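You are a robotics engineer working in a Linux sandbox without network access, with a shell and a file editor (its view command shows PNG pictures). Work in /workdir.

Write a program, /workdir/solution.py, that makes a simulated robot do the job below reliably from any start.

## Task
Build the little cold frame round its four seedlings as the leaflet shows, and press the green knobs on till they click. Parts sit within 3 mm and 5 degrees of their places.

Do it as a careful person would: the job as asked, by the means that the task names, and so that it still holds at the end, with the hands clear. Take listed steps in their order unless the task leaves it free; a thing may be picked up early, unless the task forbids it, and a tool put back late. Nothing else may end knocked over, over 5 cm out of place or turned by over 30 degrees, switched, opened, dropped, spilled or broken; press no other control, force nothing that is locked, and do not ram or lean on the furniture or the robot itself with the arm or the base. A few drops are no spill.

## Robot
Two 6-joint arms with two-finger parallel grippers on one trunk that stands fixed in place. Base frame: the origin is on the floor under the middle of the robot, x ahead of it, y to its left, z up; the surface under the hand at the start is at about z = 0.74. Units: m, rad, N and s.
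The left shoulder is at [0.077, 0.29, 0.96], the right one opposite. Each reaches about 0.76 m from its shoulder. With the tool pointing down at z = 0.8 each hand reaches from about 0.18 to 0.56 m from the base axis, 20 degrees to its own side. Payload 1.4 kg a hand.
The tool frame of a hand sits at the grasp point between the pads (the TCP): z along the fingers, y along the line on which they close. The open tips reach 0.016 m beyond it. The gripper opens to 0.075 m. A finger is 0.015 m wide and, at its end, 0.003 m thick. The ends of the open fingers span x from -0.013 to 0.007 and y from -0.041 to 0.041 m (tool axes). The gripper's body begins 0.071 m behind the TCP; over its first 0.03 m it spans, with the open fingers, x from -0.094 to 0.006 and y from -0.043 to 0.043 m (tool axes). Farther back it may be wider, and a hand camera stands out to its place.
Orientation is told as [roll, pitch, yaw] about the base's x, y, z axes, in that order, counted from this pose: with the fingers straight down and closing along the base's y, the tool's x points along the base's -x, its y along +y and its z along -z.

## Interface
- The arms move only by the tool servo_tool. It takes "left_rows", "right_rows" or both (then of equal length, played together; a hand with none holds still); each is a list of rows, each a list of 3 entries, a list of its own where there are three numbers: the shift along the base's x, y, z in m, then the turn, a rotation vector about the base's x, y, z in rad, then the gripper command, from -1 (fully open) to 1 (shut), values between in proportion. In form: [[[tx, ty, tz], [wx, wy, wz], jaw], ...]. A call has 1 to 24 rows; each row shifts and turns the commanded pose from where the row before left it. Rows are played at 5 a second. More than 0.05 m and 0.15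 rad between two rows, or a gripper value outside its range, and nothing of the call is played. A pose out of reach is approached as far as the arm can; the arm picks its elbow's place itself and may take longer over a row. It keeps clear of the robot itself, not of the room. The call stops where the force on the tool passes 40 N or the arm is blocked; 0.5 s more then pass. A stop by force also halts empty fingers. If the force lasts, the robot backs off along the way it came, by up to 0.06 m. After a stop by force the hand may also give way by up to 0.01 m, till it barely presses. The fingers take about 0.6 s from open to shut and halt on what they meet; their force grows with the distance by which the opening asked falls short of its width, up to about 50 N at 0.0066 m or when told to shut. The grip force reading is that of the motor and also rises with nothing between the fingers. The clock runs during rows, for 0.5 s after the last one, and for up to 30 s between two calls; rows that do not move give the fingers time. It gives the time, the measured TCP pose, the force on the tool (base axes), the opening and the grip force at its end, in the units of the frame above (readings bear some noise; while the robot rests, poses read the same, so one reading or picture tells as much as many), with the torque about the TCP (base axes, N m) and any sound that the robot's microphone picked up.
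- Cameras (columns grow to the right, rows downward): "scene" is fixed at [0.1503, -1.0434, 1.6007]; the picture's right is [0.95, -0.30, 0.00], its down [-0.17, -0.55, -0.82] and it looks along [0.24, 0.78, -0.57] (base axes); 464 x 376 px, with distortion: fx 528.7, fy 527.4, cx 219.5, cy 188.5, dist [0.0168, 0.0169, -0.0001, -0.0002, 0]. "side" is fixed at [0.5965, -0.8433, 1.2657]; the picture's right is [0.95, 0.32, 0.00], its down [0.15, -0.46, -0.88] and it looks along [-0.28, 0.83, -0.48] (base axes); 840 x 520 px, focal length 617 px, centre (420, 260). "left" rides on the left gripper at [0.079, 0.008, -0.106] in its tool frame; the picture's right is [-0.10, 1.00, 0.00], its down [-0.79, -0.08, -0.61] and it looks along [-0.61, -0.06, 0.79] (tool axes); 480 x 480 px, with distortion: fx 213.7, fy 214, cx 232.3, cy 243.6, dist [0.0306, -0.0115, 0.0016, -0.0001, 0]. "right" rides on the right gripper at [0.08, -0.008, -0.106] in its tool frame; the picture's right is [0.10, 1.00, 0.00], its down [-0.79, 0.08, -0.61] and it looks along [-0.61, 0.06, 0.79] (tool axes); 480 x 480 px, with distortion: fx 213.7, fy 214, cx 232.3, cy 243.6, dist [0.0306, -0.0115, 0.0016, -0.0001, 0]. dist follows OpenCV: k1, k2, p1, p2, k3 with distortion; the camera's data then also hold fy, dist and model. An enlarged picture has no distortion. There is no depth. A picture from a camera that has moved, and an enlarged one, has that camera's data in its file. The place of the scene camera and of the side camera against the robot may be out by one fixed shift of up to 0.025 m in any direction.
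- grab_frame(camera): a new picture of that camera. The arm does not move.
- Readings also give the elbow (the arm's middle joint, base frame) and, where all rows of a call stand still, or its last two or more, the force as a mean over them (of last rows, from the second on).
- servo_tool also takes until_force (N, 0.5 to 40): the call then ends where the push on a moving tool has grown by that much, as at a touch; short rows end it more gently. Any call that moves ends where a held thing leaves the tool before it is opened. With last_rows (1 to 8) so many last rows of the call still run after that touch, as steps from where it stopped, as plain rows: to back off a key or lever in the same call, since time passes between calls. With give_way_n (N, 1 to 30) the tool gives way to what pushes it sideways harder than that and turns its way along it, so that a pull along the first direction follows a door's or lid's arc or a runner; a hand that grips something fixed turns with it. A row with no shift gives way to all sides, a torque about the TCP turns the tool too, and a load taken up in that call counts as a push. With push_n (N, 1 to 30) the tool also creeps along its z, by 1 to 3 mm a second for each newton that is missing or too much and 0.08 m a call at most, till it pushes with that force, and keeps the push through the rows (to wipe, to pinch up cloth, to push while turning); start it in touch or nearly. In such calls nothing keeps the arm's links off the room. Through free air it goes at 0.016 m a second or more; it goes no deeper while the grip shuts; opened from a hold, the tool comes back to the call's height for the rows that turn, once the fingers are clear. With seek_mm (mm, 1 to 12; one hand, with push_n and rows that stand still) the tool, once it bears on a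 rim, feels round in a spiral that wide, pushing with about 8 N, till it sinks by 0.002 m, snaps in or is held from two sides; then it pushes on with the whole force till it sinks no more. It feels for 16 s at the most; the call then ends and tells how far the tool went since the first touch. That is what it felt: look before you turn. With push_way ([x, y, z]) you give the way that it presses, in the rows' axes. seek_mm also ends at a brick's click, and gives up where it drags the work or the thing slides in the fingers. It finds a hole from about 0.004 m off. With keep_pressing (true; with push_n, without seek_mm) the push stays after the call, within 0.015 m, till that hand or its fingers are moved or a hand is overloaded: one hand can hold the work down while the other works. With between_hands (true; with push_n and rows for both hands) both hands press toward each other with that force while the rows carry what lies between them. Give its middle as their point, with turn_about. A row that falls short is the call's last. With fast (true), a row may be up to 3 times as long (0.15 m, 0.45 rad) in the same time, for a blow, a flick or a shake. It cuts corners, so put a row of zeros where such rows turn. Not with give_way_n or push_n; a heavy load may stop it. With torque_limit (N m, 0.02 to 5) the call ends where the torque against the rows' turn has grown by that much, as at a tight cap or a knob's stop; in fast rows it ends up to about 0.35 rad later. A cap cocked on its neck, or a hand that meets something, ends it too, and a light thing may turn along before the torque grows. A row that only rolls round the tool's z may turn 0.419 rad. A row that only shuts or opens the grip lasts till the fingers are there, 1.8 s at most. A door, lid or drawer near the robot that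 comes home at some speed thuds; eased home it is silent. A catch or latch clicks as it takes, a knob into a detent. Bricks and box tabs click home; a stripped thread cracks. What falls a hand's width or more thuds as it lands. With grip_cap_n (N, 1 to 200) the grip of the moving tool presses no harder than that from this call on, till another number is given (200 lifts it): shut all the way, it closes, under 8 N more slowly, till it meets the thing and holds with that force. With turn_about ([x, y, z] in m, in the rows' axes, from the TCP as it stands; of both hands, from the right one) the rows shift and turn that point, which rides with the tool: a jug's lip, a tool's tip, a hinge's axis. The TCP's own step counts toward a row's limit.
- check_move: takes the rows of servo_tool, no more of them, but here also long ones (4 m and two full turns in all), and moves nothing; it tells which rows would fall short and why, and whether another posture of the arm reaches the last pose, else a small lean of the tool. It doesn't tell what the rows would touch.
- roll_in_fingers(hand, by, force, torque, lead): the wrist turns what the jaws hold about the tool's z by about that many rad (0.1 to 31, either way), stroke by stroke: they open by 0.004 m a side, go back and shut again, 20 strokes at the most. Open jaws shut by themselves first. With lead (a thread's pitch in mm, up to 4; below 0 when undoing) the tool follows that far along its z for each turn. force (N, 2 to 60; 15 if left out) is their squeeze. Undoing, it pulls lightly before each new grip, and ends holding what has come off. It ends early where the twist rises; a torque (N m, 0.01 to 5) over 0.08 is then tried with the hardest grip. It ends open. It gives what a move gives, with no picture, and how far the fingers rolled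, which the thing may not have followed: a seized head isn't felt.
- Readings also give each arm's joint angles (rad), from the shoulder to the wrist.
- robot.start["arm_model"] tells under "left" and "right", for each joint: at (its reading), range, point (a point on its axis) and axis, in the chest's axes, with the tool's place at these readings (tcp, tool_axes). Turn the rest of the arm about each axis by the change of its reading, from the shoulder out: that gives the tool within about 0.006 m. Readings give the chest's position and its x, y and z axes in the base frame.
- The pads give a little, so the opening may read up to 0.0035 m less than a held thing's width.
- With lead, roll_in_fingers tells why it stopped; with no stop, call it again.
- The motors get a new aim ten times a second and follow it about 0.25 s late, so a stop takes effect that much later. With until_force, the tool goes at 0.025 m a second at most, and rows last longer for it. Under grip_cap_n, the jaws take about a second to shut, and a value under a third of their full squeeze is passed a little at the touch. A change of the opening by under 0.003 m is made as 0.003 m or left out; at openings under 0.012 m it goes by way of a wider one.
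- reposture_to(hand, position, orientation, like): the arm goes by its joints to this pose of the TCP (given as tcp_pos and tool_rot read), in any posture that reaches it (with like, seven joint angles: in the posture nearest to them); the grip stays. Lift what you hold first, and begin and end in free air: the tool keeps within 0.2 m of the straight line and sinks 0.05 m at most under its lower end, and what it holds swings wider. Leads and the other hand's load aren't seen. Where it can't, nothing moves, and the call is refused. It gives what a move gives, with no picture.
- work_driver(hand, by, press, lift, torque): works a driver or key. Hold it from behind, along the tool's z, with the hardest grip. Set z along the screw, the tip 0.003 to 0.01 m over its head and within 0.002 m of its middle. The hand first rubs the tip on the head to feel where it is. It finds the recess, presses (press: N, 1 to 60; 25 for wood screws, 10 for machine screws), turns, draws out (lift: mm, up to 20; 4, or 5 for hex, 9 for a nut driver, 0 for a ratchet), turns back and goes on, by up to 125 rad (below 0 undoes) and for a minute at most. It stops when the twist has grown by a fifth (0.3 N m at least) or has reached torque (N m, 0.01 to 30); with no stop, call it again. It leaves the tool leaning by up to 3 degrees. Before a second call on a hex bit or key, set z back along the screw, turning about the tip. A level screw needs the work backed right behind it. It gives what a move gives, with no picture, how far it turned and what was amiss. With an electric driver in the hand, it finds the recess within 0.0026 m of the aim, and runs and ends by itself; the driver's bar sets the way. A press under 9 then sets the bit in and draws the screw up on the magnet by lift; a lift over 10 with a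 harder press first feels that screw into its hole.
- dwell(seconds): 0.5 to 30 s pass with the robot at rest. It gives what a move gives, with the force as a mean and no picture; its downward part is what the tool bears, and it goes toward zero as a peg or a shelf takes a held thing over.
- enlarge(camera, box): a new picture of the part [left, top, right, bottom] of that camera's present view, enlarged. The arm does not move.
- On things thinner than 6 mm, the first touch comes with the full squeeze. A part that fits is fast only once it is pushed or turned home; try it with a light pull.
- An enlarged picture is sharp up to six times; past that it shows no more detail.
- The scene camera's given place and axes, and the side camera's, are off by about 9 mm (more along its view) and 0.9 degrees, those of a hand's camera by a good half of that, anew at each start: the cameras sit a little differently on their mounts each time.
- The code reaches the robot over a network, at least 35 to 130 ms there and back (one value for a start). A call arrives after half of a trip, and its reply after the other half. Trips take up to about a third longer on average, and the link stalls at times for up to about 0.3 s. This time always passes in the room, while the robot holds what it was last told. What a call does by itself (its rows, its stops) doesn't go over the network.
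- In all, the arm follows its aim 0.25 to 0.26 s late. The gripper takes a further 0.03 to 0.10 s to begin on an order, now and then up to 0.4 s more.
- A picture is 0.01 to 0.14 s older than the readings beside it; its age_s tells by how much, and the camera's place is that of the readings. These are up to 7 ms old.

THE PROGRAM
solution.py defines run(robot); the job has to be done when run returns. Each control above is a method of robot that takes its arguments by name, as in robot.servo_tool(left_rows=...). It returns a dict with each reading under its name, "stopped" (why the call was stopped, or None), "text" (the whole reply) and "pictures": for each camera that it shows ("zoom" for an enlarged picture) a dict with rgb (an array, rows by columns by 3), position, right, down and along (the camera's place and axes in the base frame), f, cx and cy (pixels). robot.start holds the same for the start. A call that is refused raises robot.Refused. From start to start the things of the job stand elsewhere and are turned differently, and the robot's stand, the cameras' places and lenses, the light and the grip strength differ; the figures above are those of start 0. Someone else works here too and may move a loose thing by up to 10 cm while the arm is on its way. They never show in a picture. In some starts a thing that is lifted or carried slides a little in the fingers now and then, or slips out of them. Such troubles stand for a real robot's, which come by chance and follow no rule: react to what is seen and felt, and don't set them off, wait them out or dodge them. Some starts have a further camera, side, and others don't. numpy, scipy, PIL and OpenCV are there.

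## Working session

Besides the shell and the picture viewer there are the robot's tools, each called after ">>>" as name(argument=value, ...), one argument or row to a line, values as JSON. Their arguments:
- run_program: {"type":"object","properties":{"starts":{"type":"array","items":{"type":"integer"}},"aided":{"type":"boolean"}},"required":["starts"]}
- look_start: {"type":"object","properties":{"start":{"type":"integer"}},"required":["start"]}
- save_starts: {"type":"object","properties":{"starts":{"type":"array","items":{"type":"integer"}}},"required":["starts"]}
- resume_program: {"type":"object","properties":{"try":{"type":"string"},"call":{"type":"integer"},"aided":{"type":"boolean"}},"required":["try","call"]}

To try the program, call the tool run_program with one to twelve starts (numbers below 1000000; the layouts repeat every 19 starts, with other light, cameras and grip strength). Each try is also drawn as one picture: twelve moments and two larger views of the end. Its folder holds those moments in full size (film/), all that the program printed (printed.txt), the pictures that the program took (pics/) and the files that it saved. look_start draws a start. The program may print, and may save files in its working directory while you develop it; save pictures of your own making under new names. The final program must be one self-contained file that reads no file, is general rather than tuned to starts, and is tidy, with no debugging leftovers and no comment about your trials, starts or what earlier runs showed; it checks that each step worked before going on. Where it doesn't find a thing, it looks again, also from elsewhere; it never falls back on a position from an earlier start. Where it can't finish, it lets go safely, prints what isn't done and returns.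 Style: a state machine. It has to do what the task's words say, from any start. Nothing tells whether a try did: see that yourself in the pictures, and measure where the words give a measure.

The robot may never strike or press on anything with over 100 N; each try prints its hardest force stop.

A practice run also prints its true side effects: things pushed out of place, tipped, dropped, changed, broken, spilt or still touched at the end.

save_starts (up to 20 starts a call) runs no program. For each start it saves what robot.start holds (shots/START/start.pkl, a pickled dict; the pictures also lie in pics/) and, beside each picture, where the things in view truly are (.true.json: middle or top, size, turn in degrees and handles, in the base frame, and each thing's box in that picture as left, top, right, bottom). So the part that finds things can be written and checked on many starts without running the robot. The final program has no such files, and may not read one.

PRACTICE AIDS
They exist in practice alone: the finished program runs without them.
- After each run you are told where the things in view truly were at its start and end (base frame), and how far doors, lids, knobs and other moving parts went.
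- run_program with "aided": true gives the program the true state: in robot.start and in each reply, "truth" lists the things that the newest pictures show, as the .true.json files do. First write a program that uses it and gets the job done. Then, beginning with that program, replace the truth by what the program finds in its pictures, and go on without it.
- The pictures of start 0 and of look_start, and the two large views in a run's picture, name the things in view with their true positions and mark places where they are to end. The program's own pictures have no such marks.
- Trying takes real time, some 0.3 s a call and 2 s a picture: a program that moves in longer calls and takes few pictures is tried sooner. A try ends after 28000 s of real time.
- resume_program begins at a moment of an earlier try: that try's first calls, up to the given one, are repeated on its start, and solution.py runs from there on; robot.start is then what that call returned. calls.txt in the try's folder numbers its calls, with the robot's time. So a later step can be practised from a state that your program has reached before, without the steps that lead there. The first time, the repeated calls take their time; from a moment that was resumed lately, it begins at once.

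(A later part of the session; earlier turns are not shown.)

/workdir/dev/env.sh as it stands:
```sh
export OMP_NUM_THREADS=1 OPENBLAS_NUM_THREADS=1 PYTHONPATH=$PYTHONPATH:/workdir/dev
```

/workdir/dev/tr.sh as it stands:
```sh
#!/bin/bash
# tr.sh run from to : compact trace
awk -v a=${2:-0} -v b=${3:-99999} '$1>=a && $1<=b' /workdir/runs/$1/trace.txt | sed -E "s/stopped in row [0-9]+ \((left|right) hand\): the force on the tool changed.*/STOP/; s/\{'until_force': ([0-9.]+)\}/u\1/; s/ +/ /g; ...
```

```bash
cd /workdir; cat src/f_plan.py
```

```text
from e_bench import *

# ----------------------------------------------------------------------------
# How each kind of part is held, where it goes, and which grasp suits a move.
# ----------------------------------------------------------------------------

class Handling:
    """How a kind of part is held and put in; given in millimetres, degrees and newtons.

    styles: (height on the part, offset along it, lean of the hand, depth toward the finger tips, cost).
    Each style is tried from a number of bearings. entry: how far above its seat the part first meets it.
    spare: how much wider than the part the hand opens. care: the share of the usual room that it leaves round other things.
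    """

    def __init__(self, kind, width, styles, bearings, lift, hover=0, entry=0, home=3.5,
                 squeeze=200, spare=16, care=1.0, floor=-100, posts=()):
        height, along, tilt, depth, costs = np.array(styles, float).T
        grasps = shift(along * MM, 0, height * MM) @ turn('y', -tilt * DEG) @ DOWN @ shift(2 * MM, 0, -depth * MM)
        sunk = floor * MM - carry(grasps, FINGER.skin)[..., 2].min(1)
        grasps = shift(z=sunk.clip(0, None)) @ grasps
        around = [Thing(kind, shift(z=1.0))] + [Thing('post', shift(x * MM, 0, 1.0)) for x in posts]
        free = clearance([Thing('palm', shift(z=1.0) @ grasps, shape=PALM)], around) > 6 * MM
        free &= clearance([Thing('finger', shift(z=1.0) @ grasps, shape=FINGER)], around[1:]) > 3 * MM
        self.grasps = turn('z', np.arange(bearings) * 2 * np.pi / bearings) @ grasps[free, None]
        self.costs = (costs + (abs(tilt - 15) / 35) ** 2)[free, None]
        self.width, self.lift, self.hover, self.entry, self.home = np.array([width, lift, hover, entry, home]) * MM
        self.squeeze, self.care, self.opening = squeeze, care, (width + spare) * MM
        self.turns = range(0, bearings, max(1, round(SHAPES[kind].symmetry / (2 * np.pi) * bearings)))


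def styles(heights, offsets, tilts, depths, price=0.0):
    """Every combination; the first height, offset and depth are the best ones."""
    return [(h, a, t, d, 0.3 * (h != heights[0]) + price * abs(a) + 1.0 * (d != depths[0]))
            for h, a, t, d in itertools.product(heights, offsets, tilts, depths)]


TILTS = (-15, 0, 10, 20, 30, 40, 50, 60)
# A far pot is taken by the very finger tips, with the hand as flat as its camera allows.
AT_ARMS_LENGTH = [(43, 0, 64, 11, 1)] + [(43.3, -short, 66, 11, 1.2 + short ** 2 / 12) for short in (0, 2, 4, 6, 8)]
HANDLING = {
    'base': Handling('base', 21, styles([-6], [-42, 42], TILTS, [13]), 2, lift=40, floor=-8),
    'pot': Handling('pot', 46, styles([42], [0], TILTS[1:], [2]) + AT_ARMS_LENGTH, 24,
                    lift=60, hover=80, entry=WELL_DEPTH, squeeze=10, care=0.4),
    'post': Handling('post', 22, styles([76, 58], [0], TILTS, [0]), 4, lift=55, hover=60, entry=TENON),
    'short pane': Handling('short pane', 4, styles([82, 64], [0, -20, 20, 35], TILTS, [0], 0.015), 2,
                           lift=35, hover=125, entry=POST_HEIGHT, posts=(-65, 65)),
    'long pane': Handling('long pane', 4, styles([82, 64], [0, -25, 25, -50, 50], TILTS, [0], 0.015), 2,
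                          lift=35, hover=125, entry=POST_HEIGHT, posts=(-95, 95)),
    'frame': Handling('frame', 26, styles([5], [0, -15], TILTS, [13], 0.03), 2, lift=40, hover=40, entry=PEG_TOP - POST_HEIGHT, floor=1.5),
    'knob': Handling('knob', 22, styles([16], [0], TILTS[1:], [6]), 24, lift=70, hover=35, entry=11.5, home=5.5, floor=5),
    'lid': Handling('lid', 20, styles([25], [0], TILTS[1:], [3]), 24, lift=55, hover=40, entry=5.7, home=2.5, floor=8)}
HANDLING['frame'].grasps = turn('z', 90 * DEG) @ HANDLING['frame'].grasps
POT_TILTS = (0, 15, 30, 45, 55, 60, 70, 83, 96, 110, 128, -20, -35, -50, -65, -83, -110)
FALLEN = {
    'pot': Handling('pot', 46, styles([42, 28], [0], POT_TILTS, [4, 10]), 24, lift=60, spare=10, care=0.5),
    'post': Handling('post', 22, styles([58, 76, 30], [0], (0, 30, 58, 66, 74, 90, 115, -60, -90, -115), [9.5]), 4,
                     lift=55, spare=10, care=0.5),
    'knob': Handling('knob', 22, styles([16], [0], (0, 25, 50, 83, 110, 130, 148, -50, -83, -110), [10.5, 12.5]), 24,
                     lift=70, spare=10, care=0.5)}


def handling_at(kind, poses):
    return FALLEN[kind] if kind in FALLEN and np.min(lean(poses)) > LEANING else HANDLING[kind]


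def seat_at(x, y, z, yaw=0):
    return shift(x * MM, y * MM, z * MM) @ turn('z', yaw * DEG)


# The leaflet's steps in their order, each with its seats on the base.
SEATS = {'pot': [seat_at(x, y, -WELL_DEPTH) for x, y in WELLS],
         'post': [seat_at(x, y, 0, 180 + 90 * k) for k, (x, y) in enumerate(CORNERS)],
         'short pane': [seat_at(x, 0, 0, 90) for x in (-95, 95)],
         'long pane': [seat_at(0, y, 0) for y in (-65, 65)],
         'frame': [seat_at(0, 0, POST_HEIGHT)],
         'knob': [seat_at(x, y, POST_HEIGHT + FRAME_HEIGHT) for x, y in CORNERS],
         'lid': [seat_at(x, 0, POST_HEIGHT + LEDGE) for x in (-44.5, 44.5)]}


BATCH = 1500


def rate(arm, tools, rise, opening, obstacles=None, care=1.0):
    """What it costs to bring the hand straight down to each of the tool poses; infinite where it can't be done."""
    costs, gap = np.full(tools.shape[:-2], np.inf), (3 * care - 2) * MM
    if costs.size > BATCH:
        batches = np.array_split(tools.reshape(-1, 4, 4), costs.size // BATCH + 1)
        return np.concatenate([rate(arm, batch, rise, opening, obstacles, care) for batch in batches]).reshape(costs.shape)
    usable = (tools[..., 2, :3] @ HAND_CORNERS.T).min(-1) + tools[..., 2, 3] > TABLE + gap
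    joints, slack = arm.posture(shift(z=np.array([0, rise / 2, rise + 0.005])) @ tools[usable][:, None])
    reached = slack.min(-1) > 0.05 * care - 0.02
    usable[usable] = reached
    costs[usable] = 0.08 / slack[reached].min(-1).clip(0.01, None)
    if obstacles is not None and reached.any():
        parts = arm.parts(joints[reached].reshape(-1, 6), opening)
        fingers, rest = [clearance(group, obstacles).reshape(-1, 3).min(1) for group in (parts[:2], parts[2:3] + parts[4:])]
        tight = ramp(fingers, 8 * MM, 0) + 2 * ramp(rest, 25 * MM, 0) + 3 * ((fingers < 1 * MM) | (rest < 5 * MM))
        costs[usable] += np.where((fingers > gap) & (rest > 5 * care * MM), tight, np.inf)
    return costs


class Seat(Node):
    """A place for a kind of part, on the table or in a holder.

    The part comes down from hover and first meets the holder at entry; both are heights above the seat.
    """

    def __init__(self, kind, offset, holder, cost=0.0):
        super().__init__(offset, holder)
        handling, self.part, self.cost = HANDLING[kind], None, cost
        self.hover, self.entry = (handling.hover, handling.entry) if holder else (handling.lift, 0.0)
        if holder and holder.kind == 'pane rack':
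            self.entry = (SLOT_TOP - SLOT_FLOOR) * MM


Move = collections.namedtuple('Move', 'arm thing grasp seat')
RELEASE_GAP = 3 * MM
RELAY, ASTRAY, OUT_OF_REACH = 9.0, 18.0, 40.0
WALLS = ('pot', 'post', 'short pane', 'long pane', 'frame')


def either_way(*sizes):
    return [0, *sizes, *np.negative(sizes)]


# Slides in a holder's own axes: millimetres along x and y, and degrees. A pane can't drag its rack along the slot,
# and it has play in it, so the rack may trail the hand.
TRAIL = np.array([0, 14, 2])
SLIDES = {'base': grid(either_way(14, 28, 42), either_way(14, 28, 42), either_way(9, 17, 25)),
          'pane rack': grid([0], either_way(14, 28, 42, 60, 80, 100), either_way(9, 17, 25, 34, 43, 52))}


def standing(pose):
    """The pose without the little lean that a part has in its holder."""
    return upright(pose, pose[2, 3]) if lean(pose) < LEANING else pose


def pairing_costs(picks, places):
    """For each part and seat the cost of the best grasp for both, or of a relay between two grasps."""
    direct = (picks[..., None, :, :, :] + places).min((-1, -2, -3))
    apart = picks.min((-1, -2, -3)).clip(None, OUT_OF_REACH)[..., None] + places.min((-1, -2, -3)).clip(None, OUT_OF_REACH)
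    return np.minimum(direct, apart + RELAY)


def cheapest_pairing(costs):
    """The least sum over the last two axes (parts and seats) when each part gets a seat of its own."""
    parts, seats = costs.shape[-2:]
    if parts > seats:
        return cheapest_pairing(np.swapaxes(costs, -1, -2))
    return np.min([costs[..., range(parts), order].sum(-1) for order in itertools.permutations(range(seats), parts)], axis=0)


class Planner(Bench):
    def __init__(self, robot):
        super().__init__(robot)
        self.seats, self.failures, self.shifts = {}, [], collections.Counter()
        self.ways_home = {}

    def lay_out_seats(self):
        self.seats = {kind: [Seat(kind, offset, self.base) for offset in offsets] for kind, offsets in SEATS.items()}

    def top_out(self, top):
        """Once the frame is on its seat, it holds the posts, and the knobs and lids go where it has their places."""
        for seat in self.seats['post'] + self.seats['knob'] + self.seats['lid']:
            seat.offset, seat.parent = inverse(top.offset) @ seat.offset, top.part
            if seat.part:
                seat.part.offset, seat.part.parent = seat.offset, seat.parent

    def free_seats(self, kind):
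        return [seat for seat in self.seats[kind] if seat.part is None]

    def unseat(self, thing):
        for seat in self.seats[thing.kind]:
            if seat.part is thing:
                seat.part = None

    def loose(self, *kinds):
        return [thing for kind in kinds for thing in self.all(kind) if all(seat.part is not thing for seat in self.seats[kind])]

    def fallen(self):
        return [thing for thing in self.loose(*FALLEN) if thing.leans()]

    def ready(self, *kinds):
        return [thing for thing in self.loose(*kinds) if thing not in self.fallen()]

    def fixtures(self, without):
        return [thing for thing in self.things if thing is not without] + [STAND]

    def walls(self):
        return [Thing(kind, seat.pose) for kind in WALLS for seat in self.seats[kind]]

    def lift(self, thing):
        """How far the thing has to be raised to be free."""
        handling = HANDLING[thing.kind]
        return max(handling.lift, handling.hover * (thing.parent is self.base))

    def pick_costs(self, kind, poses, obstacles=None, lift=0.0):
        """Costs by arm, style and bearing, on the last three axes."""
        handling = handling_at(kind, poses)
        tools = poses[..., None, None, :, :] @ handling.grasps
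        costs = [rate(arm, tools, max(lift, handling.lift), handling.opening, obstacles, handling.care) for arm in self.arms]
        return np.stack(costs, -3) + handling.costs

    def picks(self, thing):
        """The costs of picking the thing up now. An arm and a lean of the hand that have failed with it cost more."""
        costs = self.pick_costs(thing.kind, standing(thing.pose), self.fixtures(thing), self.lift(thing))
        tilts = lean(handling_at(thing.kind, thing.pose).grasps)
        for move in self.failures:
            costs[self.arms.index(move.arm)] += 1.5 * (move.thing is thing) * (abs(tilts - lean(move.grasp)) < 5 * DEG)
        return costs

    def place_costs(self, handling, poses, hover, obstacles=None):
        """Costs by arm, style and bearing, with the part turned the best of the ways that look alike."""
        tools = poses[..., None, None, :, :] @ handling.grasps
        costs = np.stack([rate(arm, tools, hover, handling.width + 2 * RELEASE_GAP, obstacles, handling.care) for arm in self.arms], -3)
        return np.min([np.roll(costs, k, -1) for k in handling.turns], axis=0)

    def seat_costs(self, handling, seats, obstacles=None):
        return self.place_costs(handling, np.array([seat.pose for seat in seats]), seats[0].hover, obstacles)

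    def taken(self, seat, thing):
        others = [other for other in self.loose(*SEATS) if other is not thing]
        return clearance([Thing(thing.kind, shift(z=np.linspace(0, seat.hover, 4)) @ seat.pose)], others, table=False).min() < 1 * MM

    def move_of(self, thing, seat, costs):
        arm, style, bearing = np.unravel_index(costs.argmin(), costs.shape)
        return Move(self.arms[arm], thing, handling_at(thing.kind, thing.pose).grasps[style, bearing], seat)

    def table_stops(self, thing, rest=STANDING):
        """Free places on the table for the thing in this way of resting. Tight ones cost more."""
        yaws = (0, 90)[:1 + bool(thing.shape.symmetry)] if rest is STANDING else range(0, 360, 45)
        x, y, yaw = grid(np.arange(0.27, 0.6, 0.03), np.arange(-0.42, 0.48, 0.03), yaws).T
        poses = shift(x, y, TABLE) @ turn('z', yaw * DEG) @ rest
        room = clearance([Thing(thing.kind, poses)], self.fixtures(thing), table=False) * self.on_table(poses) * self.on_table(shift(x, y))
        return [Seat(thing.kind, poses[k], None, 3 * ramp(room[k], 0.032, 0.015)) for k in np.argsort(-room)[:400] if room[k] > 0.015]

    def stops(self, thing):
        """Places where the thing can be stood on its way."""
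        holes = [(seat.offset, self.base) for seat in self.free_seats(thing.kind)]
        if thing.kind == 'post':
            holes += [(seat_at(0, y, BOARD), rack) for rack in self.all('post rack') for y in POST_HOLES]
            holes = [(offset @ turn('z', k * 90 * DEG), holder) for offset, holder in holes for k in range(4)]
        elif 'pane' in thing.kind:
            holes += [(seat_at(0, y, SLOT_FLOOR), rack) for rack in self.all('pane rack') for y in PANE_SLOTS]
        else:
            return self.table_stops(thing)
        stops = [Seat(thing.kind, offset, holder) for offset, holder in holes]
        return [stop for stop in stops if not self.taken(stop, thing)]

    def plan_relay(self, thing, stops, places, coming=()):
        """A move to one of the stops from which the thing gets on at these costs, also once the coming things stand in the way."""
        picks, handling = self.picks(thing), handling_at(thing.kind, thing.pose)
        if not stops or not np.isfinite(picks.min() + places.min()):
            return None
        poses, costs, hover = np.array([stop.pose for stop in stops]), np.array([stop.cost for stop in stops]), stops[0].hover

        def legs(chosen, obstacles):
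            first = picks + self.place_costs(handling, poses[chosen], hover, obstacles)
            second = self.pick_costs(thing.kind, poses[chosen], obstacles and [*obstacles, *coming], hover) + places
            return first, first.min((1, 2, 3)) + second.min((1, 2, 3)) + costs[chosen]

        guesses = np.concatenate([legs(slice(start, start + 50), None)[1] for start in range(0, len(stops), 50)])
        order = np.argsort(guesses)[:np.isfinite(guesses).sum()]
        for start in range(0, min(len(order), 80), 16):
            likely = order[start:start + 16]
            first, totals = legs(likely, self.fixtures(thing))
            if np.isfinite(totals.min()):
                return self.move_of(thing, stops[likely[totals.argmin()]], first[totals.argmin()])
        return None

    def plan_parking(self, thing):
        """A move that stands the thing where it is easy to get at when its turn comes."""
        places = self.seat_costs(HANDLING[thing.kind], self.free_seats(thing.kind) or self.seats[thing.kind]).clip(None, RELAY).mean(0)
        return self.plan_relay(thing, self.stops(thing), places, [] if thing.kind in WALLS else self.walls())

    def plan_righting(self):
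        """A move that stands a fallen part up, or else lays it down so that it is nearer to being stood up."""
        for thing in self.fallen():
            if np.isfinite(self.picks(thing).min()):
                move = self.plan_parking(thing)
                places = self.seat_costs(FALLEN[thing.kind], self.stops(thing)).min(0)
                side_up = turn('z', np.round(np.arctan2(thing.pose[2, 1], -thing.pose[2, 0]) / (np.pi / 2)) * np.pi / 2)
                for rest in RESTS[thing.kind] @ side_up:
                    if not move and LEANING < lean(rest) < max(lean(thing.pose), np.pi / 2) + 10 * DEG:
                        move, places = self.plan_relay(thing, self.table_stops(thing, rest), places), np.zeros_like(places)
                if move and self.shifts[thing] < 6:
                    self.shifts[thing] += 1
                    return move
        return None

    def plan_freeing(self):
        """A move that sets aside a neighbour of a fallen part that no hand can get at."""
        for thing in self.fallen():
            if not np.isfinite(self.picks(thing).min()):
                gaps = {other: clearance([thing], [other], table=False)[0] for other in self.all('pot') + self.ready('knob', 'lid', 'frame')}
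                for other in sorted(gaps, key=gaps.get):
                    move = other is not thing and gaps[other] < 0.025 and self.shifts[other] < 2 and self.plan_parking(other)
                    if move:
                        self.shifts[other] += 2
                        return move
        return None

    def plan_clearing(self):
        """A move that sets aside a knob or a lid that the walls would shut off."""
        for thing in self.ready('knob', 'lid'):
            obstacles = [other for other in self.fixtures(thing) if other.kind not in WALLS] + self.walls()
            if self.free_seats('post') and not self.shifts[thing] and self.pick_costs(thing.kind, thing.pose, obstacles).min() > 2.2:
                move = self.plan_parking(thing)
                if move:
                    self.shifts[thing] += 1
                    return move
        return None

    def plan_press(self, seat):
        """A move that takes hold of a knob on its peg."""
        costs = self.picks(seat.part)
        if not np.isfinite(costs.min()):
            raise Trouble('no grasp reaches the loose knob')
        return self.move_of(seat.part, seat, costs)

    def plan_move(self, kind):
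        """The move that leaves the rest of the step easiest: near parts and hard seats go first, relays before all."""
        things, seats = self.ready(kind), self.free_seats(kind)
        if not things:
            raise Trouble(f'no grasp gets the fallen {kind} up', self.loose(kind)[0])
        staying = [other for other in self.fixtures(None) if other not in things]
        later = pairing_costs(self.pick_costs(kind, np.array([standing(thing.pose) for thing in things]), staying),
                              self.seat_costs(HANDLING[kind], seats, staying))
        options = []
        for (i, thing), (j, seat) in itertools.product(enumerate(things), enumerate(seats)):
            if not self.taken(seat, thing):
                rest = np.delete(np.delete(later, i, 0), j, 1)
                total = 0.7 * later[i, j] + (cheapest_pairing(rest) if rest.size else 0)
                options.append((total + 8 * thing.pose[0, 3] - 0.3 * later[:, j].min(), i, j))
        for _, i, j in sorted(options):
            picks, places = self.picks(things[i]), self.seat_costs(HANDLING[kind], [seats[j]], self.fixtures(things[i]))[0]
            if (picks + places).min() < picks.min() + RELAY:
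                return self.move_of(things[i], seats[j], picks + places)
            move = self.plan_relay(things[i], self.stops(things[i]), places)
            if move:
                return move
        raise Trouble(f'no grasp gets a {kind} to its place', things[0])

    def home(self, holder):
        """Where the base or the rack would stand if it had not been slid."""
        return holder.pose @ self.ways_home.get(holder, np.eye(4))

    def stray(self, holder, poses):
        """How far the poses are from the holder's home, in place and in turn, as shares of how far it may be left."""
        offsets = inverse(self.home(holder)) @ poses
        return np.stack([norm(offsets[..., :2, 3]) / (45 * MM), abs(heading(offsets)) / (27 * DEG)])

    def slides(self, holder):
        """For each slide of the holder, none first: the poses that it gets to at the most and at the least, and the cost."""
        slides = SLIDES[holder.kind]
        x, y, yaw = np.stack([slides, slides - slides.clip(-TRAIL, TRAIL)], 1).T
        poses = holder.pose @ turn('z', yaw * DEG / 2) @ shift(x * MM, y * MM) @ turn('z', yaw * DEG / 2)
        steps = step_between(holder.pose, poses[0])
        group = self.riders(holder)
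        others = [other for other in self.things if other not in group]
        room = np.min([clearance([Thing(part.kind, stepped(holder.pose, share * steps) @ inverse(holder.pose) @ part.pose)
                                  for part in group], others, table=False) for share in (1 / 3, 2 / 3, 1)], axis=0)
        stray = self.stray(holder, poses).max(1)
        costs = 2 + (1.35 if holder is self.base else 0.8) * stray.sum(0) + 0.4 * (0.005 - room).clip(0, None) / MM
        costs += np.where(self.on_table(poses[0]) & (self.shifts[holder] < 7), 3 * bool(self.shifts[holder]), np.inf)
        costs[0] = 0
        return poses, costs + ASTRAY * (stray.max(0) > 1)

    def efforts(self, bases, racks):
        """What the posts, the panes and the frame would cost, for each pose of the base and each slide of the pane rack."""
        total = 0
        for kind in ('post', 'short pane', 'long pane', 'frame'):
            things, seats = self.ready(kind), self.free_seats(kind)
            if things and seats:
                sources = [racks @ standing(thing.offset) if thing.parent in self.all('pane rack') else standing(thing.pose)[None, None]
                           for thing in things]
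                picks = self.pick_costs(kind, np.stack(np.broadcast_arrays(*sources), 2))
                places = self.place_costs(HANDLING[kind], bases[:, None] @ [seat.offset for seat in seats], seats[0].hover)
                total = total + cheapest_pairing(np.array([pairing_costs(picks, place) for place in places]))
        return total.max(1)

    def plan_slide(self, kind):
        """A move that slides the empty base, or the rack by a pane: to bring parts and seats into easy reach, or back home."""
        rack, = self.all('pane rack')
        if len(self.riders(self.base)) == 1:
            holder, handles, (poses, costs), (racks, rack_costs) = self.base, [self.base], self.slides(self.base), self.slides(rack)
            costs += (self.efforts(poses[0], racks) + rack_costs).min(1)
        elif 'pane' in kind:
            holder, handles, (poses, costs) = rack, self.riders(rack)[1:], self.slides(rack)
            costs += self.efforts(self.base.pose[None], poses)[0]
        else:
            return None
        picks = {handle: self.picks(handle) for handle in handles}
        for pose in poses[0, np.argsort(costs)[:(costs < costs[0]).sum()]]:
            grips = {handle: cost + self.pick_costs(handle.kind, pose @ inverse(holder.pose) @ standing(handle.pose))
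                     for handle, cost in picks.items()}
            for handle in sorted(grips, key=lambda handle: grips[handle].min()):
                if np.isfinite(grips[handle].min()):
                    return self.move_of(handle, Node(pose), grips[handle])
        return self.plan_handle(rack, *handles) if holder is rack and len(handles) == 1 else None

    def plan_handle(self, rack, pane):
        """A move that puts the last pane into the nearest slot of a rack that is astray, to slide it back by."""
        stops = [stop for stop in self.stops(pane) if stop.parent is rack]
        nearest = min(stops, key=lambda stop: (self.home(rack) @ stop.offset)[0, 3])
        if self.stray(rack, rack.pose).max() > 1 and norm((nearest.pose - pane.pose)[:3, 3]) > 0.03:
            return self.plan_relay(pane, [nearest], np.zeros(1))
        return None
```

```bash
cd /workdir; du -sh runs/052_start131/*; for s in 99 121 122 124 132 133; do rm -rf runs/052_start$s/pics runs/052_start$s/fits runs/052_start$s/film; done; du -sh runs/*; find . -type f | wc -l; cat dev/lo.py; cat dev/suffix.py
```

```text
4.0K	runs/052_start131/cal.pkl
28K	runs/052_start131/calls.txt
2.8M	runs/052_start131/film
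1.4M	runs/052_start131/film.png
866M	runs/052_start131/fits
32K	runs/052_start131/glides.txt
161M	runs/052_start131/pics
4.0K	runs/052_start131/printed.txt
5.5M	runs/052_start131/snaps
128K	runs/052_start131/solution.py
88K	runs/052_start131/trace.txt
1.8M	runs/021_start27
2.4M	runs/026_start23
2.0M	runs/026_start29
900K	runs/030_start110
6.7M	runs/052_start121
6.9M	runs/052_start122
7.2M	runs/052_start124
762M	runs/052_start130
1.1G	runs/052_start131
7.2M	runs/052_start132
7.0M	runs/052_start133
7.1M	runs/052_start99
4741
from util import *
import re
kinds=sys.argv[2].split(',') if len(sys.argv)>2 else ['knob']
rows=[]
num=lambda s:np.array([float(x) for x in re.findall(r'-?\d+\.?\d*(?:e-?\d+)?',s)])
for d in sorted(glob.glob('/workdir/runs/'+sys.argv[1])):
    run=os.path.basename(d); L=open(d+'/trace.txt').read().split('\n'); on=False; pos={}
    for i,l in enumerate(L):
        if 'STATE' in l:
            on='STATE insert' in l
            if on:
                j=load(f'{d}/snaps/{l.split()[0]}.pkl')[2]; m=j.move; on=m.thing.kind.split()[-1] in kinds and m.seat.parent is not None
                tool=j.goal.pose@inverse(m.thing.offset); u=unit((tool@shift(-.044,0,-.1664))[:2,3]-tool[:2,3])*-1; tilt=180-lean(tool)/DEG; k=0
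                r=unit(tool[:2,3]-[.06,-.3*m.arm.side])
        if ' off ' in l: off=num(l.split('off')[1])[:3]; fresh=True
        if ' rows ' in l:
            p=num(re.search(r'at (\[.*?\])',l).group(1)); h=l.split()[2]
            if on and "'until_force': 8}" in l and fresh:
                fresh=False; k+=1; dd=p-pos[h]; F=num(re.search(r'F (\[.*?\])',l).group(1))
                nxt=num(next(x for x in L[i:] if ' off ' in x).split('off')[1])[:3]
                rows.append((tilt,'%s %4s %s %s try%d tilt %2.0f cos %4.1f off f%5.1f s%5.1f z%5.1f | drift f%5.1f s%5.1f z%5.1f Fz %4.1f | end f%5.1f z%5.1f'%(run[:3]+run[9:],l.split()[0],m.thing.kind[:5],h,k,tilt,u@r,off[:2]@u,u[0]*off[1]-u[1]*off[0],off[2],dd[:2]@u,u[0]*dd[1]-u[1]*dd[0],dd[2],F[2],nxt[:2]@u,nxt[2])))
            pos[h]=p
for t,r in sorted(rows): print(r)


# ---- development harness ----
import os, pickle, time, sys, builtins, traceback, json, resource
np.set_printoptions(precision=2, suppress=True, linewidth=190)
DEV = dict(n=0, k=0, clock=0.0, out=None, fits=[], job=None)


def trace(*a):
    if DEV['out']:
        print('%4d %6.1f' % (DEV['n'], DEV['clock']), *a, file=DEV['out'], flush=True)


class Recorder:
    def __init__(self, robot):
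        self.r, self.start, self.Refused = robot, robot.start, robot.Refused

    def __getattr__(self, name):
        def call(**kw):
            drop = DEV.get('drop')
            if drop and name == 'servo_tool' and drop[0].name + '_rows' in kw and drop[1] in [f.name for f in traceback.extract_stack()]:
                key, DEV['drop'] = drop[0].name + '_rows', None
                k = int(drop[2] * max(len(kw[key]) - 2, 0))
                rows = kw[key][:k] + [[r[0], r[1], 1 - 2 * (HANDLING[drop[0].held.kind].width + 0.012) / OPEN] for r in kw[key][k:k + 2]]
                self.r.servo_tool(**{key: rows})
                reply = self.r.servo_tool(**{key: [[[0, 0, 0], [0, 0, 0], rows[-1][2]]] * 2 + [[[0, 0, 0], [0, 0, 0], 1]] * 3})
                reply['stopped'] = 'test: the held thing left the tool'
                DEV['n'] += 1
            else:
                reply = getattr(self.r, name)(**kw)
            DEV['n'] += 1
            DEV['clock'] = reply.get('clock', DEV['clock'])
            if name != 'enlarge':
                h = 'left' if 'left_rows' in kw else 'right'
                odd = [l for l in reply['text'].split('\n') if not l.startswith(('left', 'right', 'chest', 'clock', 'truth', 'stopped', 'heard'))] + [(k, reply[k]) for k in reply if not k.startswith(('left', 'right', 'chest', 'clock', 'truth', 'stopped', 'text', 'pictures'))]
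                opts = {k: v for k, v in kw.items() if not k.endswith('rows')}
                if opts or reply['stopped'] or odd or DEV.get('all') or sys._getframe(3).f_code.co_name in ('grip', 'bear'):
                    trace('   ', h[0], len(kw.get(h + '_rows', [])), 'rows', opts, 'at', (np.array(reply[h + '_tcp_pos']) * 1000).round(1).tolist(), 'F', reply[h + '_wrist_force'],
                          'w %.1f' % (reply[h + '_width'] * 1000), 'g', reply[h + '_grasp_force'], (reply['stopped'] or '')[:75], odd or '')
            return reply
        return call


def overlay(view, things, others=(), scale=1):
    im = cv2.resize((view.rgb * (0.7 + 0.3 * view.clear[..., None])).astype(np.uint8), None, fx=scale, fy=scale, interpolation=cv2.INTER_CUBIC)
    for k, t in enumerate(things):
        e = visible_edges(t, view, [o for o in others if o.kind != t.kind or norm(o.pose[:3, 3] - t.pose[:3, 3]) > .012])
        if len(e):
            for p in view.project(carry(t.pose, e[:, :3]))[0]:
                cv2.circle(im, tuple(np.clip((p + .5) * scale * 8 - 4, -1e5, 1e5).astype(int)), 5, (255, 0, 255) if k == 0 else (0, 90, 255), -1, cv2.LINE_AA, 3)
    return im


class Saver(pickle.Pickler):
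    def persistent_id(self, o):
        if isinstance(o, Recorder): return ('robot',)
        if isinstance(o, Trouble): return ('trouble', str(o), getattr(o, 'thing', None))
        if isinstance(o, Shape):
            for k, s in [*SHAPES.items(), ('finger', FINGER), ('palm', PALM), ('unseen', UNSEEN.shape), ('stand', STAND.shape)]:
                if s is o: return ('shape', k)
        if isinstance(o, type) and o.__name__ in globals() and globals()[o.__name__] is o: return ('class', o.__name__)
        if isinstance(o, np.ndarray) and o.ndim == 2 and o.shape[1] == 6 and len(o) > 3000: return ('none',)
        if isinstance(o, np.ndarray) and o.ndim >= 2 and o.shape[:2] == (480, 480) and o.dtype == np.float32 and o.ndim == 3: return ('none',)
        if isinstance(o, dict) and 'leaf' in o and 'pale' in o: return ('none',)


class Loader(pickle.Unpickler):
    robot = None
    def persistent_load(self, p):
        if p[0] == 'robot': return self.robot
        if p[0] == 'trouble': return Trouble(p[1], p[2])
        if p[0] == 'shape': return {**SHAPES, 'finger': FINGER, 'palm': PALM, 'unseen': UNSEEN.shape, 'stand': STAND.shape}[p[1]]
        if p == ('class', 'Lost'): return lambda *a: Lost.__new__(Lost, *a)
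        if p[0] == 'class': return globals()[p[1]]


def load(path, robot=None):
    l = Loader(open(path, 'rb')); l.robot = robot
    return l.load()


def instrument():
    global fit
    plain = fit
    def logged(freedoms, things, views, others=(), **kw):
        who = sys._getframe(1).f_code.co_name
        k = 1
        while who in ('observe', 'match', '<listcomp>'): k += 1; who = sys._getframe(k).f_code.co_name
        quiet = who in ('sight_base', 'spot', 'sight_fingers', 'best_fit', '<lambda>')
        before = [n.offset for n in freedoms]
        if not quiet:
            DEV['k'] += 1
            with open('fits/%04d.pkl' % DEV['k'], 'wb') as f: Saver(f).dump((freedoms, things, views, list(others)))
        shares = plain(freedoms, things, views, others, **kw)
        if not quiet:
            moved = ['%s %.1f/%.1f' % (getattr(n, 'kind', 'hand')[:5], norm(untwist(inverse(b) @ n.offset)[:3]) * 1000, norm(untwist(inverse(b) @ n.offset)[3:]) / DEG) for n, b in zip(freedoms, before)]
            trace('  fit', DEV['k'], who, things[0].kind, shares, *moved)
            cv2.imwrite('fits/%04d.jpg' % DEV['k'], np.hstack([overlay(v, things, others) for v in views[:3]])[..., ::-1])
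        return shares
    fit = logged
    global best_fit
    plain_best = best_fit
    def logged_best(node, starts, freedoms, things, views, others, *a):
        k = 1
        while (who := sys._getframe(k).f_code.co_name) in ('observe', 'match'): k += 1
        before = inverse(views[0].pose) @ things[0].pose
        if who == 'examine':
            DEV['k'] += 1
            with open('fits/%04d.pkl' % DEV['k'], 'wb') as f: Saver(f).dump((freedoms, things, views, list(others)))
        shares = plain_best(node, starts, freedoms, things, views, others, *a)
        d = untwist(inverse(before) @ inverse(views[0].pose) @ things[0].pose)
        if who in ('examine', 'find_again') or norm(d[:3]) > .003 or norm(d[3:]) > .05:
            if who != 'examine': DEV['k'] += 1
            trace('  JUMP', DEV['k'], who, things[0].kind, shares, '%.1f/%.1f' % (norm(d[:3]) * 1000, norm(d[3:]) / DEG), things[0].pose[:3, 3] * 1000, things[0].pose[:3, 2])
            cv2.imwrite('fits/%04d.jpg' % DEV['k'], np.hstack([overlay(v, things, others) for v in views[:3]])[..., ::-1])
        return shares
    best_fit = logged_best
    def wrap(name):
        method = getattr(Job, name)
        def state(self):
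            m = self.move
            trace('STATE', name, *(['mem', resource.getrusage(resource.RUSAGE_SELF).ru_maxrss >> 10] if name == 'choose' else []), *([m.arm.name, m.thing.kind, m.thing.pose[:3, 3] * 1000, 'to', (m.seat.pose[:3, 3] * 1000).round(), 'tilt %.0f' % (180 - lean(m.grasp) / DEG)] if name == 'grasp' else []))
            with open('snaps/%d.pkl' % DEV['n'], 'wb') as f: Saver(f).dump((name, DEV['n'], self))
            if name == 'choose' and self.seats and any(k in STOP_AFTER and not self.free_seats(k) and self.unchecked[0][-1] != k for k in self.seats): return None
            if name == 'carry' and m.seat in self.seats[m.thing.kind]:
                n = len(self.seats[m.thing.kind]) - len(self.free_seats(m.thing.kind))
                rng = np.random.default_rng()
                if n in DROPS.get(m.thing.kind, []):
                    DROPS[m.thing.kind].remove(n)
                    DEV['drop'] = (m.arm, 'travel' if rng.random() < .8 else 'align', rng.random())
            try: return method(self)
            except Trouble as t:
                trace('TROUBLE', t); print(DEV['n'], name, 'trouble:', t); raise
        state.__name__ = name
        setattr(Job, name, state)
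    for name in STATES:
        if hasattr(Job, name): wrap(name)
    def after(name, note):
        method = getattr(Job, name)
        def noted(self, *a, **k):
            r = method(self, *a, **k); note(self, r, *a); return r
        setattr(Job, name, noted)
    def note_measure(self, r, *a):
        t = self.move.thing; e = step_between(self.goal.pose, t.pose)
        trace('      off', e[:3] * 1000, e[3:] / DEG, 'miss %.1f' % (level_miss(t, self.goal.pose) * 1000))
    after('measure', note_measure)
    def note_travel(self, r, arm, joints):
        d = norm((arm.hand.pose - arm.frames(joints)[3])[:3, 3])
        if not r or d > .025: trace('  TRAVEL', arm.name, sys._getframe(2).f_code.co_name, r, 'short %.0f' % (d * 1000))
    after('travel', note_travel)
    after('park', lambda self, r, arm: sys._getframe(2).f_code.co_name == 'travel' and trace('  PARK by travel', arm.name, r, bool(arm.held)))
    glide = Arm.glide
    def noted_glide(self, steps, **k):
        a = self.frames(self.joints)[3]; r = glide(self, steps, **k)
        with open('glides.txt', 'a') as f: print(DEV['n'], self.side, int(bool(r)), *np.round(np.array(steps)[-1] * 1000, 2), *np.round(step_between(a, self.frames(self.joints)[3]) * 1000, 2), file=f)
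        return r
    Arm.glide = noted_glide
    def note_cal(self, r, sightings, tips):
        trace('  calibrate', r.round(1), self.base.pose[:2, 3] * 1000)
        pickle.dump(([(a.name, q, s) for a, q, s in sightings], {a.name: t for a, t in tips.items()}, {a.name: a.given_mount for a in self.arms}), open('cal.pkl', 'wb'))
    after('calibrate', note_cal)
    seek = Job.seek
    def noted_seek(self, thing, views, others):
        with open('fits/seek%d.pkl' % DEV['n'], 'wb') as f: Saver(f).dump((self, thing, views, others))
        r = seek(self, thing, views, others)
        trace('  seek', thing.kind, r, thing.pose[:3, 3] * 1000, 'lean %.0f' % (lean(thing.pose) / DEG), bool(thing.parent)); return r
    Job.seek = noted_seek
    take = Spots.take_best
    def noted_take(self, *a):
        r = take(self, *a); trace('  green', r[0] * 1000, '%.2f' % r[1]); return r
    Spots.take_best = noted_take
    after('spot', lambda self, r, kind, *a: trace('  spot', kind, [(t.pose[:2, 3] * 1000).round().tolist() for t in self.all(kind)]))


STATES = 'wake survey choose grasp slide carry insert press release verify recover relocate inspect give_up finish'.split()
STOP_AFTER, RESUME, AT, DROPS = [], None, None, {}


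def run(robot):
    os.makedirs('fits', exist_ok=True); os.makedirs('snaps', exist_ok=True)
    DEV['out'] = open('trace.txt', 'w'); t0 = time.time()
    instrument()
    robot = Recorder(robot)
    if RESUME:
        name, DEV['n'], job = load(RESUME, robot)
        for arm in job.arms:
            if not hasattr(arm, 'first_joints'): arm.errors[GIVE] -= USUAL_GIVE; arm.first_joints = None
            errors, arm.errors = arm.errors, 0 * arm.errors
            arm.postures = arm.sample_postures(); arm.errors = errors
        for k, v in dict(origin=None, anchor=None, troubles=[], surveys=1, surveyed=True, unpressed=[], failures=[], shifts=collections.Counter(), grooves=collections.defaultdict(float), lost=[], clicked={s for s in job.seats.get('knob', []) if s.part}, ways_home={}, table=None, unchecked=[u for u in [['pot'], ['pot', 'post'], ['lid']] if not job.seats or job.free_seats(u[-1])]).items():
            job.__dict__.setdefault(k, v)
        for a in job.arms: a.__dict__.setdefault('heard', ''); a.hand.__dict__.setdefault('doubt', Hand(a.hand.pose, a.joints[2]).doubt)
        if job.table is None and job.all('leaflet'): job.outline_table()
        job.wake = getattr(job, AT or name)
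    else:
        job = Job(robot)
    DEV['job'] = job
    try:
        job.run()
    except Exception:
        traceback.print_exc(file=sys.stdout, limit=-4)
    print('done', {k: sum(s.part is not None for s in v) for k, v in job.seats.items()}, 'cpu %.0f mem %d' % (time.process_time(), resource.getrusage(resource.RUSAGE_SELF).ru_maxrss >> 10))
```

```bash
cd /workdir/dev; . ./env.sh; W=170 bash tr.sh 052_start131 680 775 | head -90
```

```text
680 fit 184 measure frame [0.8 0.76 0.54 0.48 0.71 0.34] base 0.5/0.0 hand 1.2/0.1 hand 0.4/0.1 frame 1.1/0.2
680 off [-0.39 0.72 0.67] [ 0.21 -0.06 0.03] miss 0.9
680 STATE choose mem 429
680 STATE grasp right knob [337.85 66.73 740. ] to [548. -16. 870.] tilt 40
683 fit 185 sight knob [0.65] hand 1.6/0.3 knob 2.7/0.1
684 r 4 rows u12 at [330.2, 69.9, 765.5] F [0.6, -0.7, 1.3] w 38.1 g 0.1 
685 r 1 rows u12 at [330.5, 70.1, 765.1] F [-0.6, -2.0, 1.1] w 38.1 g 0.0 
686 fit 186 sight knob [0.54] hand 0.4/0.5 knob 0.7/0.0
687 r 1 rows u12 at [331.4, 70.2, 764.5] F [0.5, 0.5, 0.1] w 38.1 g 0.0 
688 r 1 rows u12 at [332.7, 70.8, 765.0] F [-0.6, -0.4, -1.8] w 38.1 g 0.1 
689 r 1 rows u12 at [332.7, 70.8, 765.0] F [-0.5, 0.4, -1.1] w 38.1 g 0.0 
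690 r 1 rows u12 at [332.0, 70.0, 766.0] F [0.5, 1.5, -0.9] w 38.1 g 0.0 
691 fit 187 sight knob [0.52] hand 1.2/0.4 knob 1.3/0.0
692 r 1 rows u12 at [333.5, 69.6, 766.9] F [0.2, 0.4, -0.4] w 38.1 g 0.0 
693 r 1 rows u12 at [333.4, 70.7, 767.7] F [-0.3, -0.4, 0.3] w 38.1 g 0.0 
694 r 1 rows u12 at [333.9, 70.3, 767.8] F [-0.5, 0.1, -0.1] w 38.1 g 0.2 
695 r 1 rows u12 at [333.6, 68.6, 766.4] F [0.5, 0.8, -0.7] w 38.1 g 0.0 
696 fit 188 sight knob [0.56] hand 0.6/0.2 knob 0.6/0.0
697 r 1 rows {'grip_cap_n': 200} at [332.5, 67.8, 766.2] F [-0.2, 1.3, -0.4] w 20.1 g 50.5 
698 STATE carry
699 fit 189 carry knob [0.64] knob 1.3/0.3
701 STATE insert
703 fit 190 measure knob [0.67 0.77 0.83 0. 0. 0. ] frame 1.7/0.1 hand 0.7/0.2 hand 1.2/0.5 knob 1.0/1.4
703 off [ 0.34 -0.01 41.72] [-0.17 0.66 -0.15] miss 0.3
704 r 2 rows u10 at [541.1, -20.6, 907.2] F [-0.2, -0.3, 0.7] w 20.1 g 50.9 
705 r 1 rows u10 at [542.3, -18.7, 906.4] F [0.1, -0.5, 1.2] w 20.1 g 50.9 
706 r 1 rows u10 at [543.3, -17.4, 907.1] F [0.0, 0.6, 0.4] w 20.1 g 50.1 
708 fit 191 measure knob [0.66 0.74 0.81 0. 0. 0. ] frame 0.2/0.1 hand 0.3/0.1 hand 1.0/0.5 knob 0.1/0.1
708 off [-0.76 0.99 13.64] [ 0.2 -0. 0.16] miss 1.2
709 r 1 rows u10 at [543.5, -18.3, 907.1] F [0.6, 0.6, 0.9] w 20.1 g 51.1 
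710 r 1 rows u10 at [543.5, -18.1, 907.2] F [-1.1, -0.6, -0.6] w 20.1 g 50.5 
712 fit 192 measure knob [0.66 0.74 0.85 0. 0. 0. ] frame 0.1/0.1 hand 0.3/0.1 hand 1.2/0.5 knob 0.0/0.2
712 off [-0.5 0.4 13.47] [ 0.04 -0.24 0.06] miss 0.6
713 r 1 rows u8 at [546.4, -15.7, 902.8] F [-0.8, -1.1, 2.6] w 20.1 g 50.8 
715 fit 193 measure knob [0.55 0.79 0.77 0. 0. 0. ] frame 0.5/0.3 hand 2.0/0.4 hand 1.0/0.7 knob 2.3/1.7
715 off [5.55 3.4 8.4 ] [ 1.52 -2.17 -0.19] miss 6.5
716 r 1 rows u10 at [553.8, -13.4, 901.5] F [-1.5, -1.6, 10.7] w 20.1 g 51.0 
718 fit 194 measure knob [0.41 0.67 0.56 0. 0.21 0. ] frame 5.3/0.0 hand 7.3/2.0 hand 2.0/1.8 knob 3.0/3.5
718 off [13.4 6.82 7.33] [ 4.36 -10.43 -0.63] miss 15.0
721 fit 195 measure knob [0.44 0.8 0.52 0. 0. 0. ] frame 5.8/0.2 hand 4.1/1.7 hand 0.4/0.6 knob 2.2/4.6
721 JUMP 196 measure knob [0.65 0.81 0.53 0. 0. 0. ] 5.5/8.0 [553.37 -12.7 878.83] [0.06 0.05 1. ]
721 off [4.4 2.3 8.49] [-3.24 3.61 -0.65] miss 5.0
722 r 1 rows u10 at [542.7, -20.1, 902.5] F [2.8, 1.8, 1.1] w 20.1 g 51.4 
723 r 1 rows u10 at [541.7, -19.7, 902.9] F [-0.4, -0.4, 0.1] w 20.1 g 51.2 
724 r 1 rows u10 at [543.3, -19.7, 903.8] F [2.9, 1.4, 0.7] w 20.1 g 51.1 
725 r 1 rows u10 at [544.7, -19.8, 905.7] F [0.4, 0.1, 0.2] w 20.1 g 50.8 
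727 fit 197 measure knob [0.56 0.75 0.79 0. 0. 0. ] frame 2.3/0.7 hand 1.2/0.3 hand 1.5/0.1 knob 2.0/1.8
727 off [ 4.04 3.35 11.53] [ 0.22 -1.2 0.96] miss 5.2
728 r 1 rows u10 at [541.1, -21.4, 908.8] F [-1.8, -0.4, -1.8] w 20.1 g 51.4 
729 r 1 rows u10 at [540.9, -21.8, 910.2] F [-0.7, 0.1, -0.7] w 20.1 g 51.0 
730 r 1 rows u10 at [540.9, -21.9, 910.1] F [1.4, 0.2, 0.8] w 20.1 g 50.8 
731 r 1 rows u10 at [538.3, -24.5, 905.8] F [1.3, 1.2, -0.9] w 20.1 g 50.7 
733 fit 198 measure knob [0.6 0.76 0.82 0. 0. 0. ] frame 0.4/0.1 hand 0.7/0.1 hand 1.7/0.3 knob 0.4/0.5
733 off [-3.51 -1.42 11.54] [-0.05 0.14 0.03] miss 3.8
734 r 1 rows u10 at [543.3, -21.8, 913.3] F [-1.1, -0.6, -0.7] w 20.1 g 50.6 
735 r 1 rows u10 at [542.4, -21.8, 912.0] F [-0.3, -0.3, 0.4] w 20.1 g 51.4 
736 r 1 rows u10 at [541.3, -22.8, 910.4] F [-1.9, -1.1, 0.2] w 20.1 g 52.0 
737 r 1 rows u10 at [541.0, -22.7, 909.9] F [0.1, 0.4, -0.5] w 20.1 g 50.9 
739 fit 199 measure knob [0.57 0.77 0.75 0. 0. 0. ] frame 0.3/0.0 hand 0.3/0.0 hand 0.9/0.2 knob 0.6/0.4
739 off [ 0.71 0.09 16.51] [ 0.38 -0.15 -0.18] miss 0.7
740 r 1 rows u10 at [540.7, -22.7, 907.6] F [-0.6, -0.3, 0.7] w 20.1 g 50.4 
741 r 1 rows u10 at [540.4, -22.2, 907.7] F [-0.5, 0.7, 0.8] w 20.1 g 51.6 
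742 r 1 rows u10 at [540.4, -22.6, 907.8] F [-0.2, -0.4, -1.3] w 20.1 g 51.1 
743 r 1 rows u10 at [539.6, -23.6, 906.1] F [-0.5, -0.4, 0.2] w 20.1 g 50.8 
745 fit 200 measure knob [0.56 0.75 0.81 0. 0. 0. ] frame 0.5/0.0 hand 0.4/0.1 hand 0.6/0.3 knob 0.8/1.5
745 off [ 0.66 -0.75 11.77] [ 0.37 -0.9 -0.08] miss 1.0
746 r 1 rows u10 at [540.2, -23.0, 911.0] F [-1.0, -0.3, 0.1] w 20.1 g 51.1 
747 r 1 rows u10 at [540.7, -22.5, 911.4] F [-2.8, -2.1, 0.2] w 20.1 g 50.6 
748 r 1 rows u10 at [539.7, -22.9, 911.2] F [-0.8, -0.1, 0.2] w 20.1 g 51.2 
749 r 1 rows u10 at [539.2, -24.0, 909.3] F [-0.2, 1.5, 0.6] w 20.1 g 50.6 
751 fit 201 measure knob [0.48 0.75 0.75 0. 0. 0. ] frame 0.1/0.0 hand 0.1/0.0 hand 0.1/0.4 knob 1.3/1.9
751 off [ 0.71 -0.98 15.29] [ 0.39 -1.53 -0.06] miss 1.2
752 r 1 rows u8 at [541.7, -23.1, 903.4] F [0.0, 0.0, 3.1] w 20.1 g 50.9 
754 fit 202 measure knob [0.58 0.78 0.63 0. 0. 0. ] frame 1.3/0.6 hand 1.0/0.2 hand 1.7/0.4 knob 3.7/2.9
754 off [-2. -2.57 9.79] [-0.09 0.05 -0.72] miss 3.3
757 fit 203 measure knob [0.57 0.77 0.84 0. 0. 0. ] frame 1.3/0.5 hand 1.7/0.3 hand 0.9/0.3 knob 0.1/1.0
757 off [-5.77 -3.87 11.43] [-2.14 3.02 -0.4 ] miss 7.0
758 r 1 rows u10 at [542.3, -22.6, 904.2] F [2.2, 0.4, 0.0] w 20.1 g 51.4 
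759 r 1 rows u10 at [544.0, -22.5, 905.6] F [0.5, 1.1, 0.1] w 20.1 g 51.2 
760 r 1 rows u10 at [545.7, -21.9, 907.1] F [0.0, -1.6, -0.5] w 20.1 g 51.1 
762 fit 204 measure knob [0.66 0.77 0.73 0. 0. 0. ] frame 0.2/0.0 hand 0.2/0.0 hand 0.4/0.1 knob 1.4/1.7
762 off [-0.34 -0.73 14.45] [-0.95 1.24 0.23] miss 0.8
763 r 1 rows u8 at [546.6, -20.7, 901.3] F [0.0, 0.0, 1.3] w 20.1 g 51.2 
764 r 1 rows u8 at [553.5, -17.2, 900.5] F [-1.8, -2.0, 6.7] w 20.1 g 51.0 
766 fit 205 measure knob [0.58 0.75 0.72 0. 0.23 0. ] frame 6.2/0.4 hand 6.1/1.9 hand 1.1/1.8 knob 1.6/0.2
766 off [5.37 1.83 8.5 ] [ 1.24 -3.35 -0.23] miss 5.7
767 r 1 rows u10 at [559.8, -13.8, 896.8] F [-2.3, -0.8, 9.5] w 20.1 g 51.0 
769 fit 206 measure knob [0.53 0.76 0.65 0. 0.16 0. ] frame 0.5/0.3 hand 3.1/0.7 hand 2.2/2.5 knob 1.1/2.0
769 off [12.89 6.11 7.29] [ 2.31 -7.89 -0.04] miss 14.3
773 fit 207 measure knob [0.61 0.73 0.41 0. 0. 0. ] frame 1.0/0.7 hand 2.7/1.1 hand 1.4/1.3 knob 4.7/5.6
```

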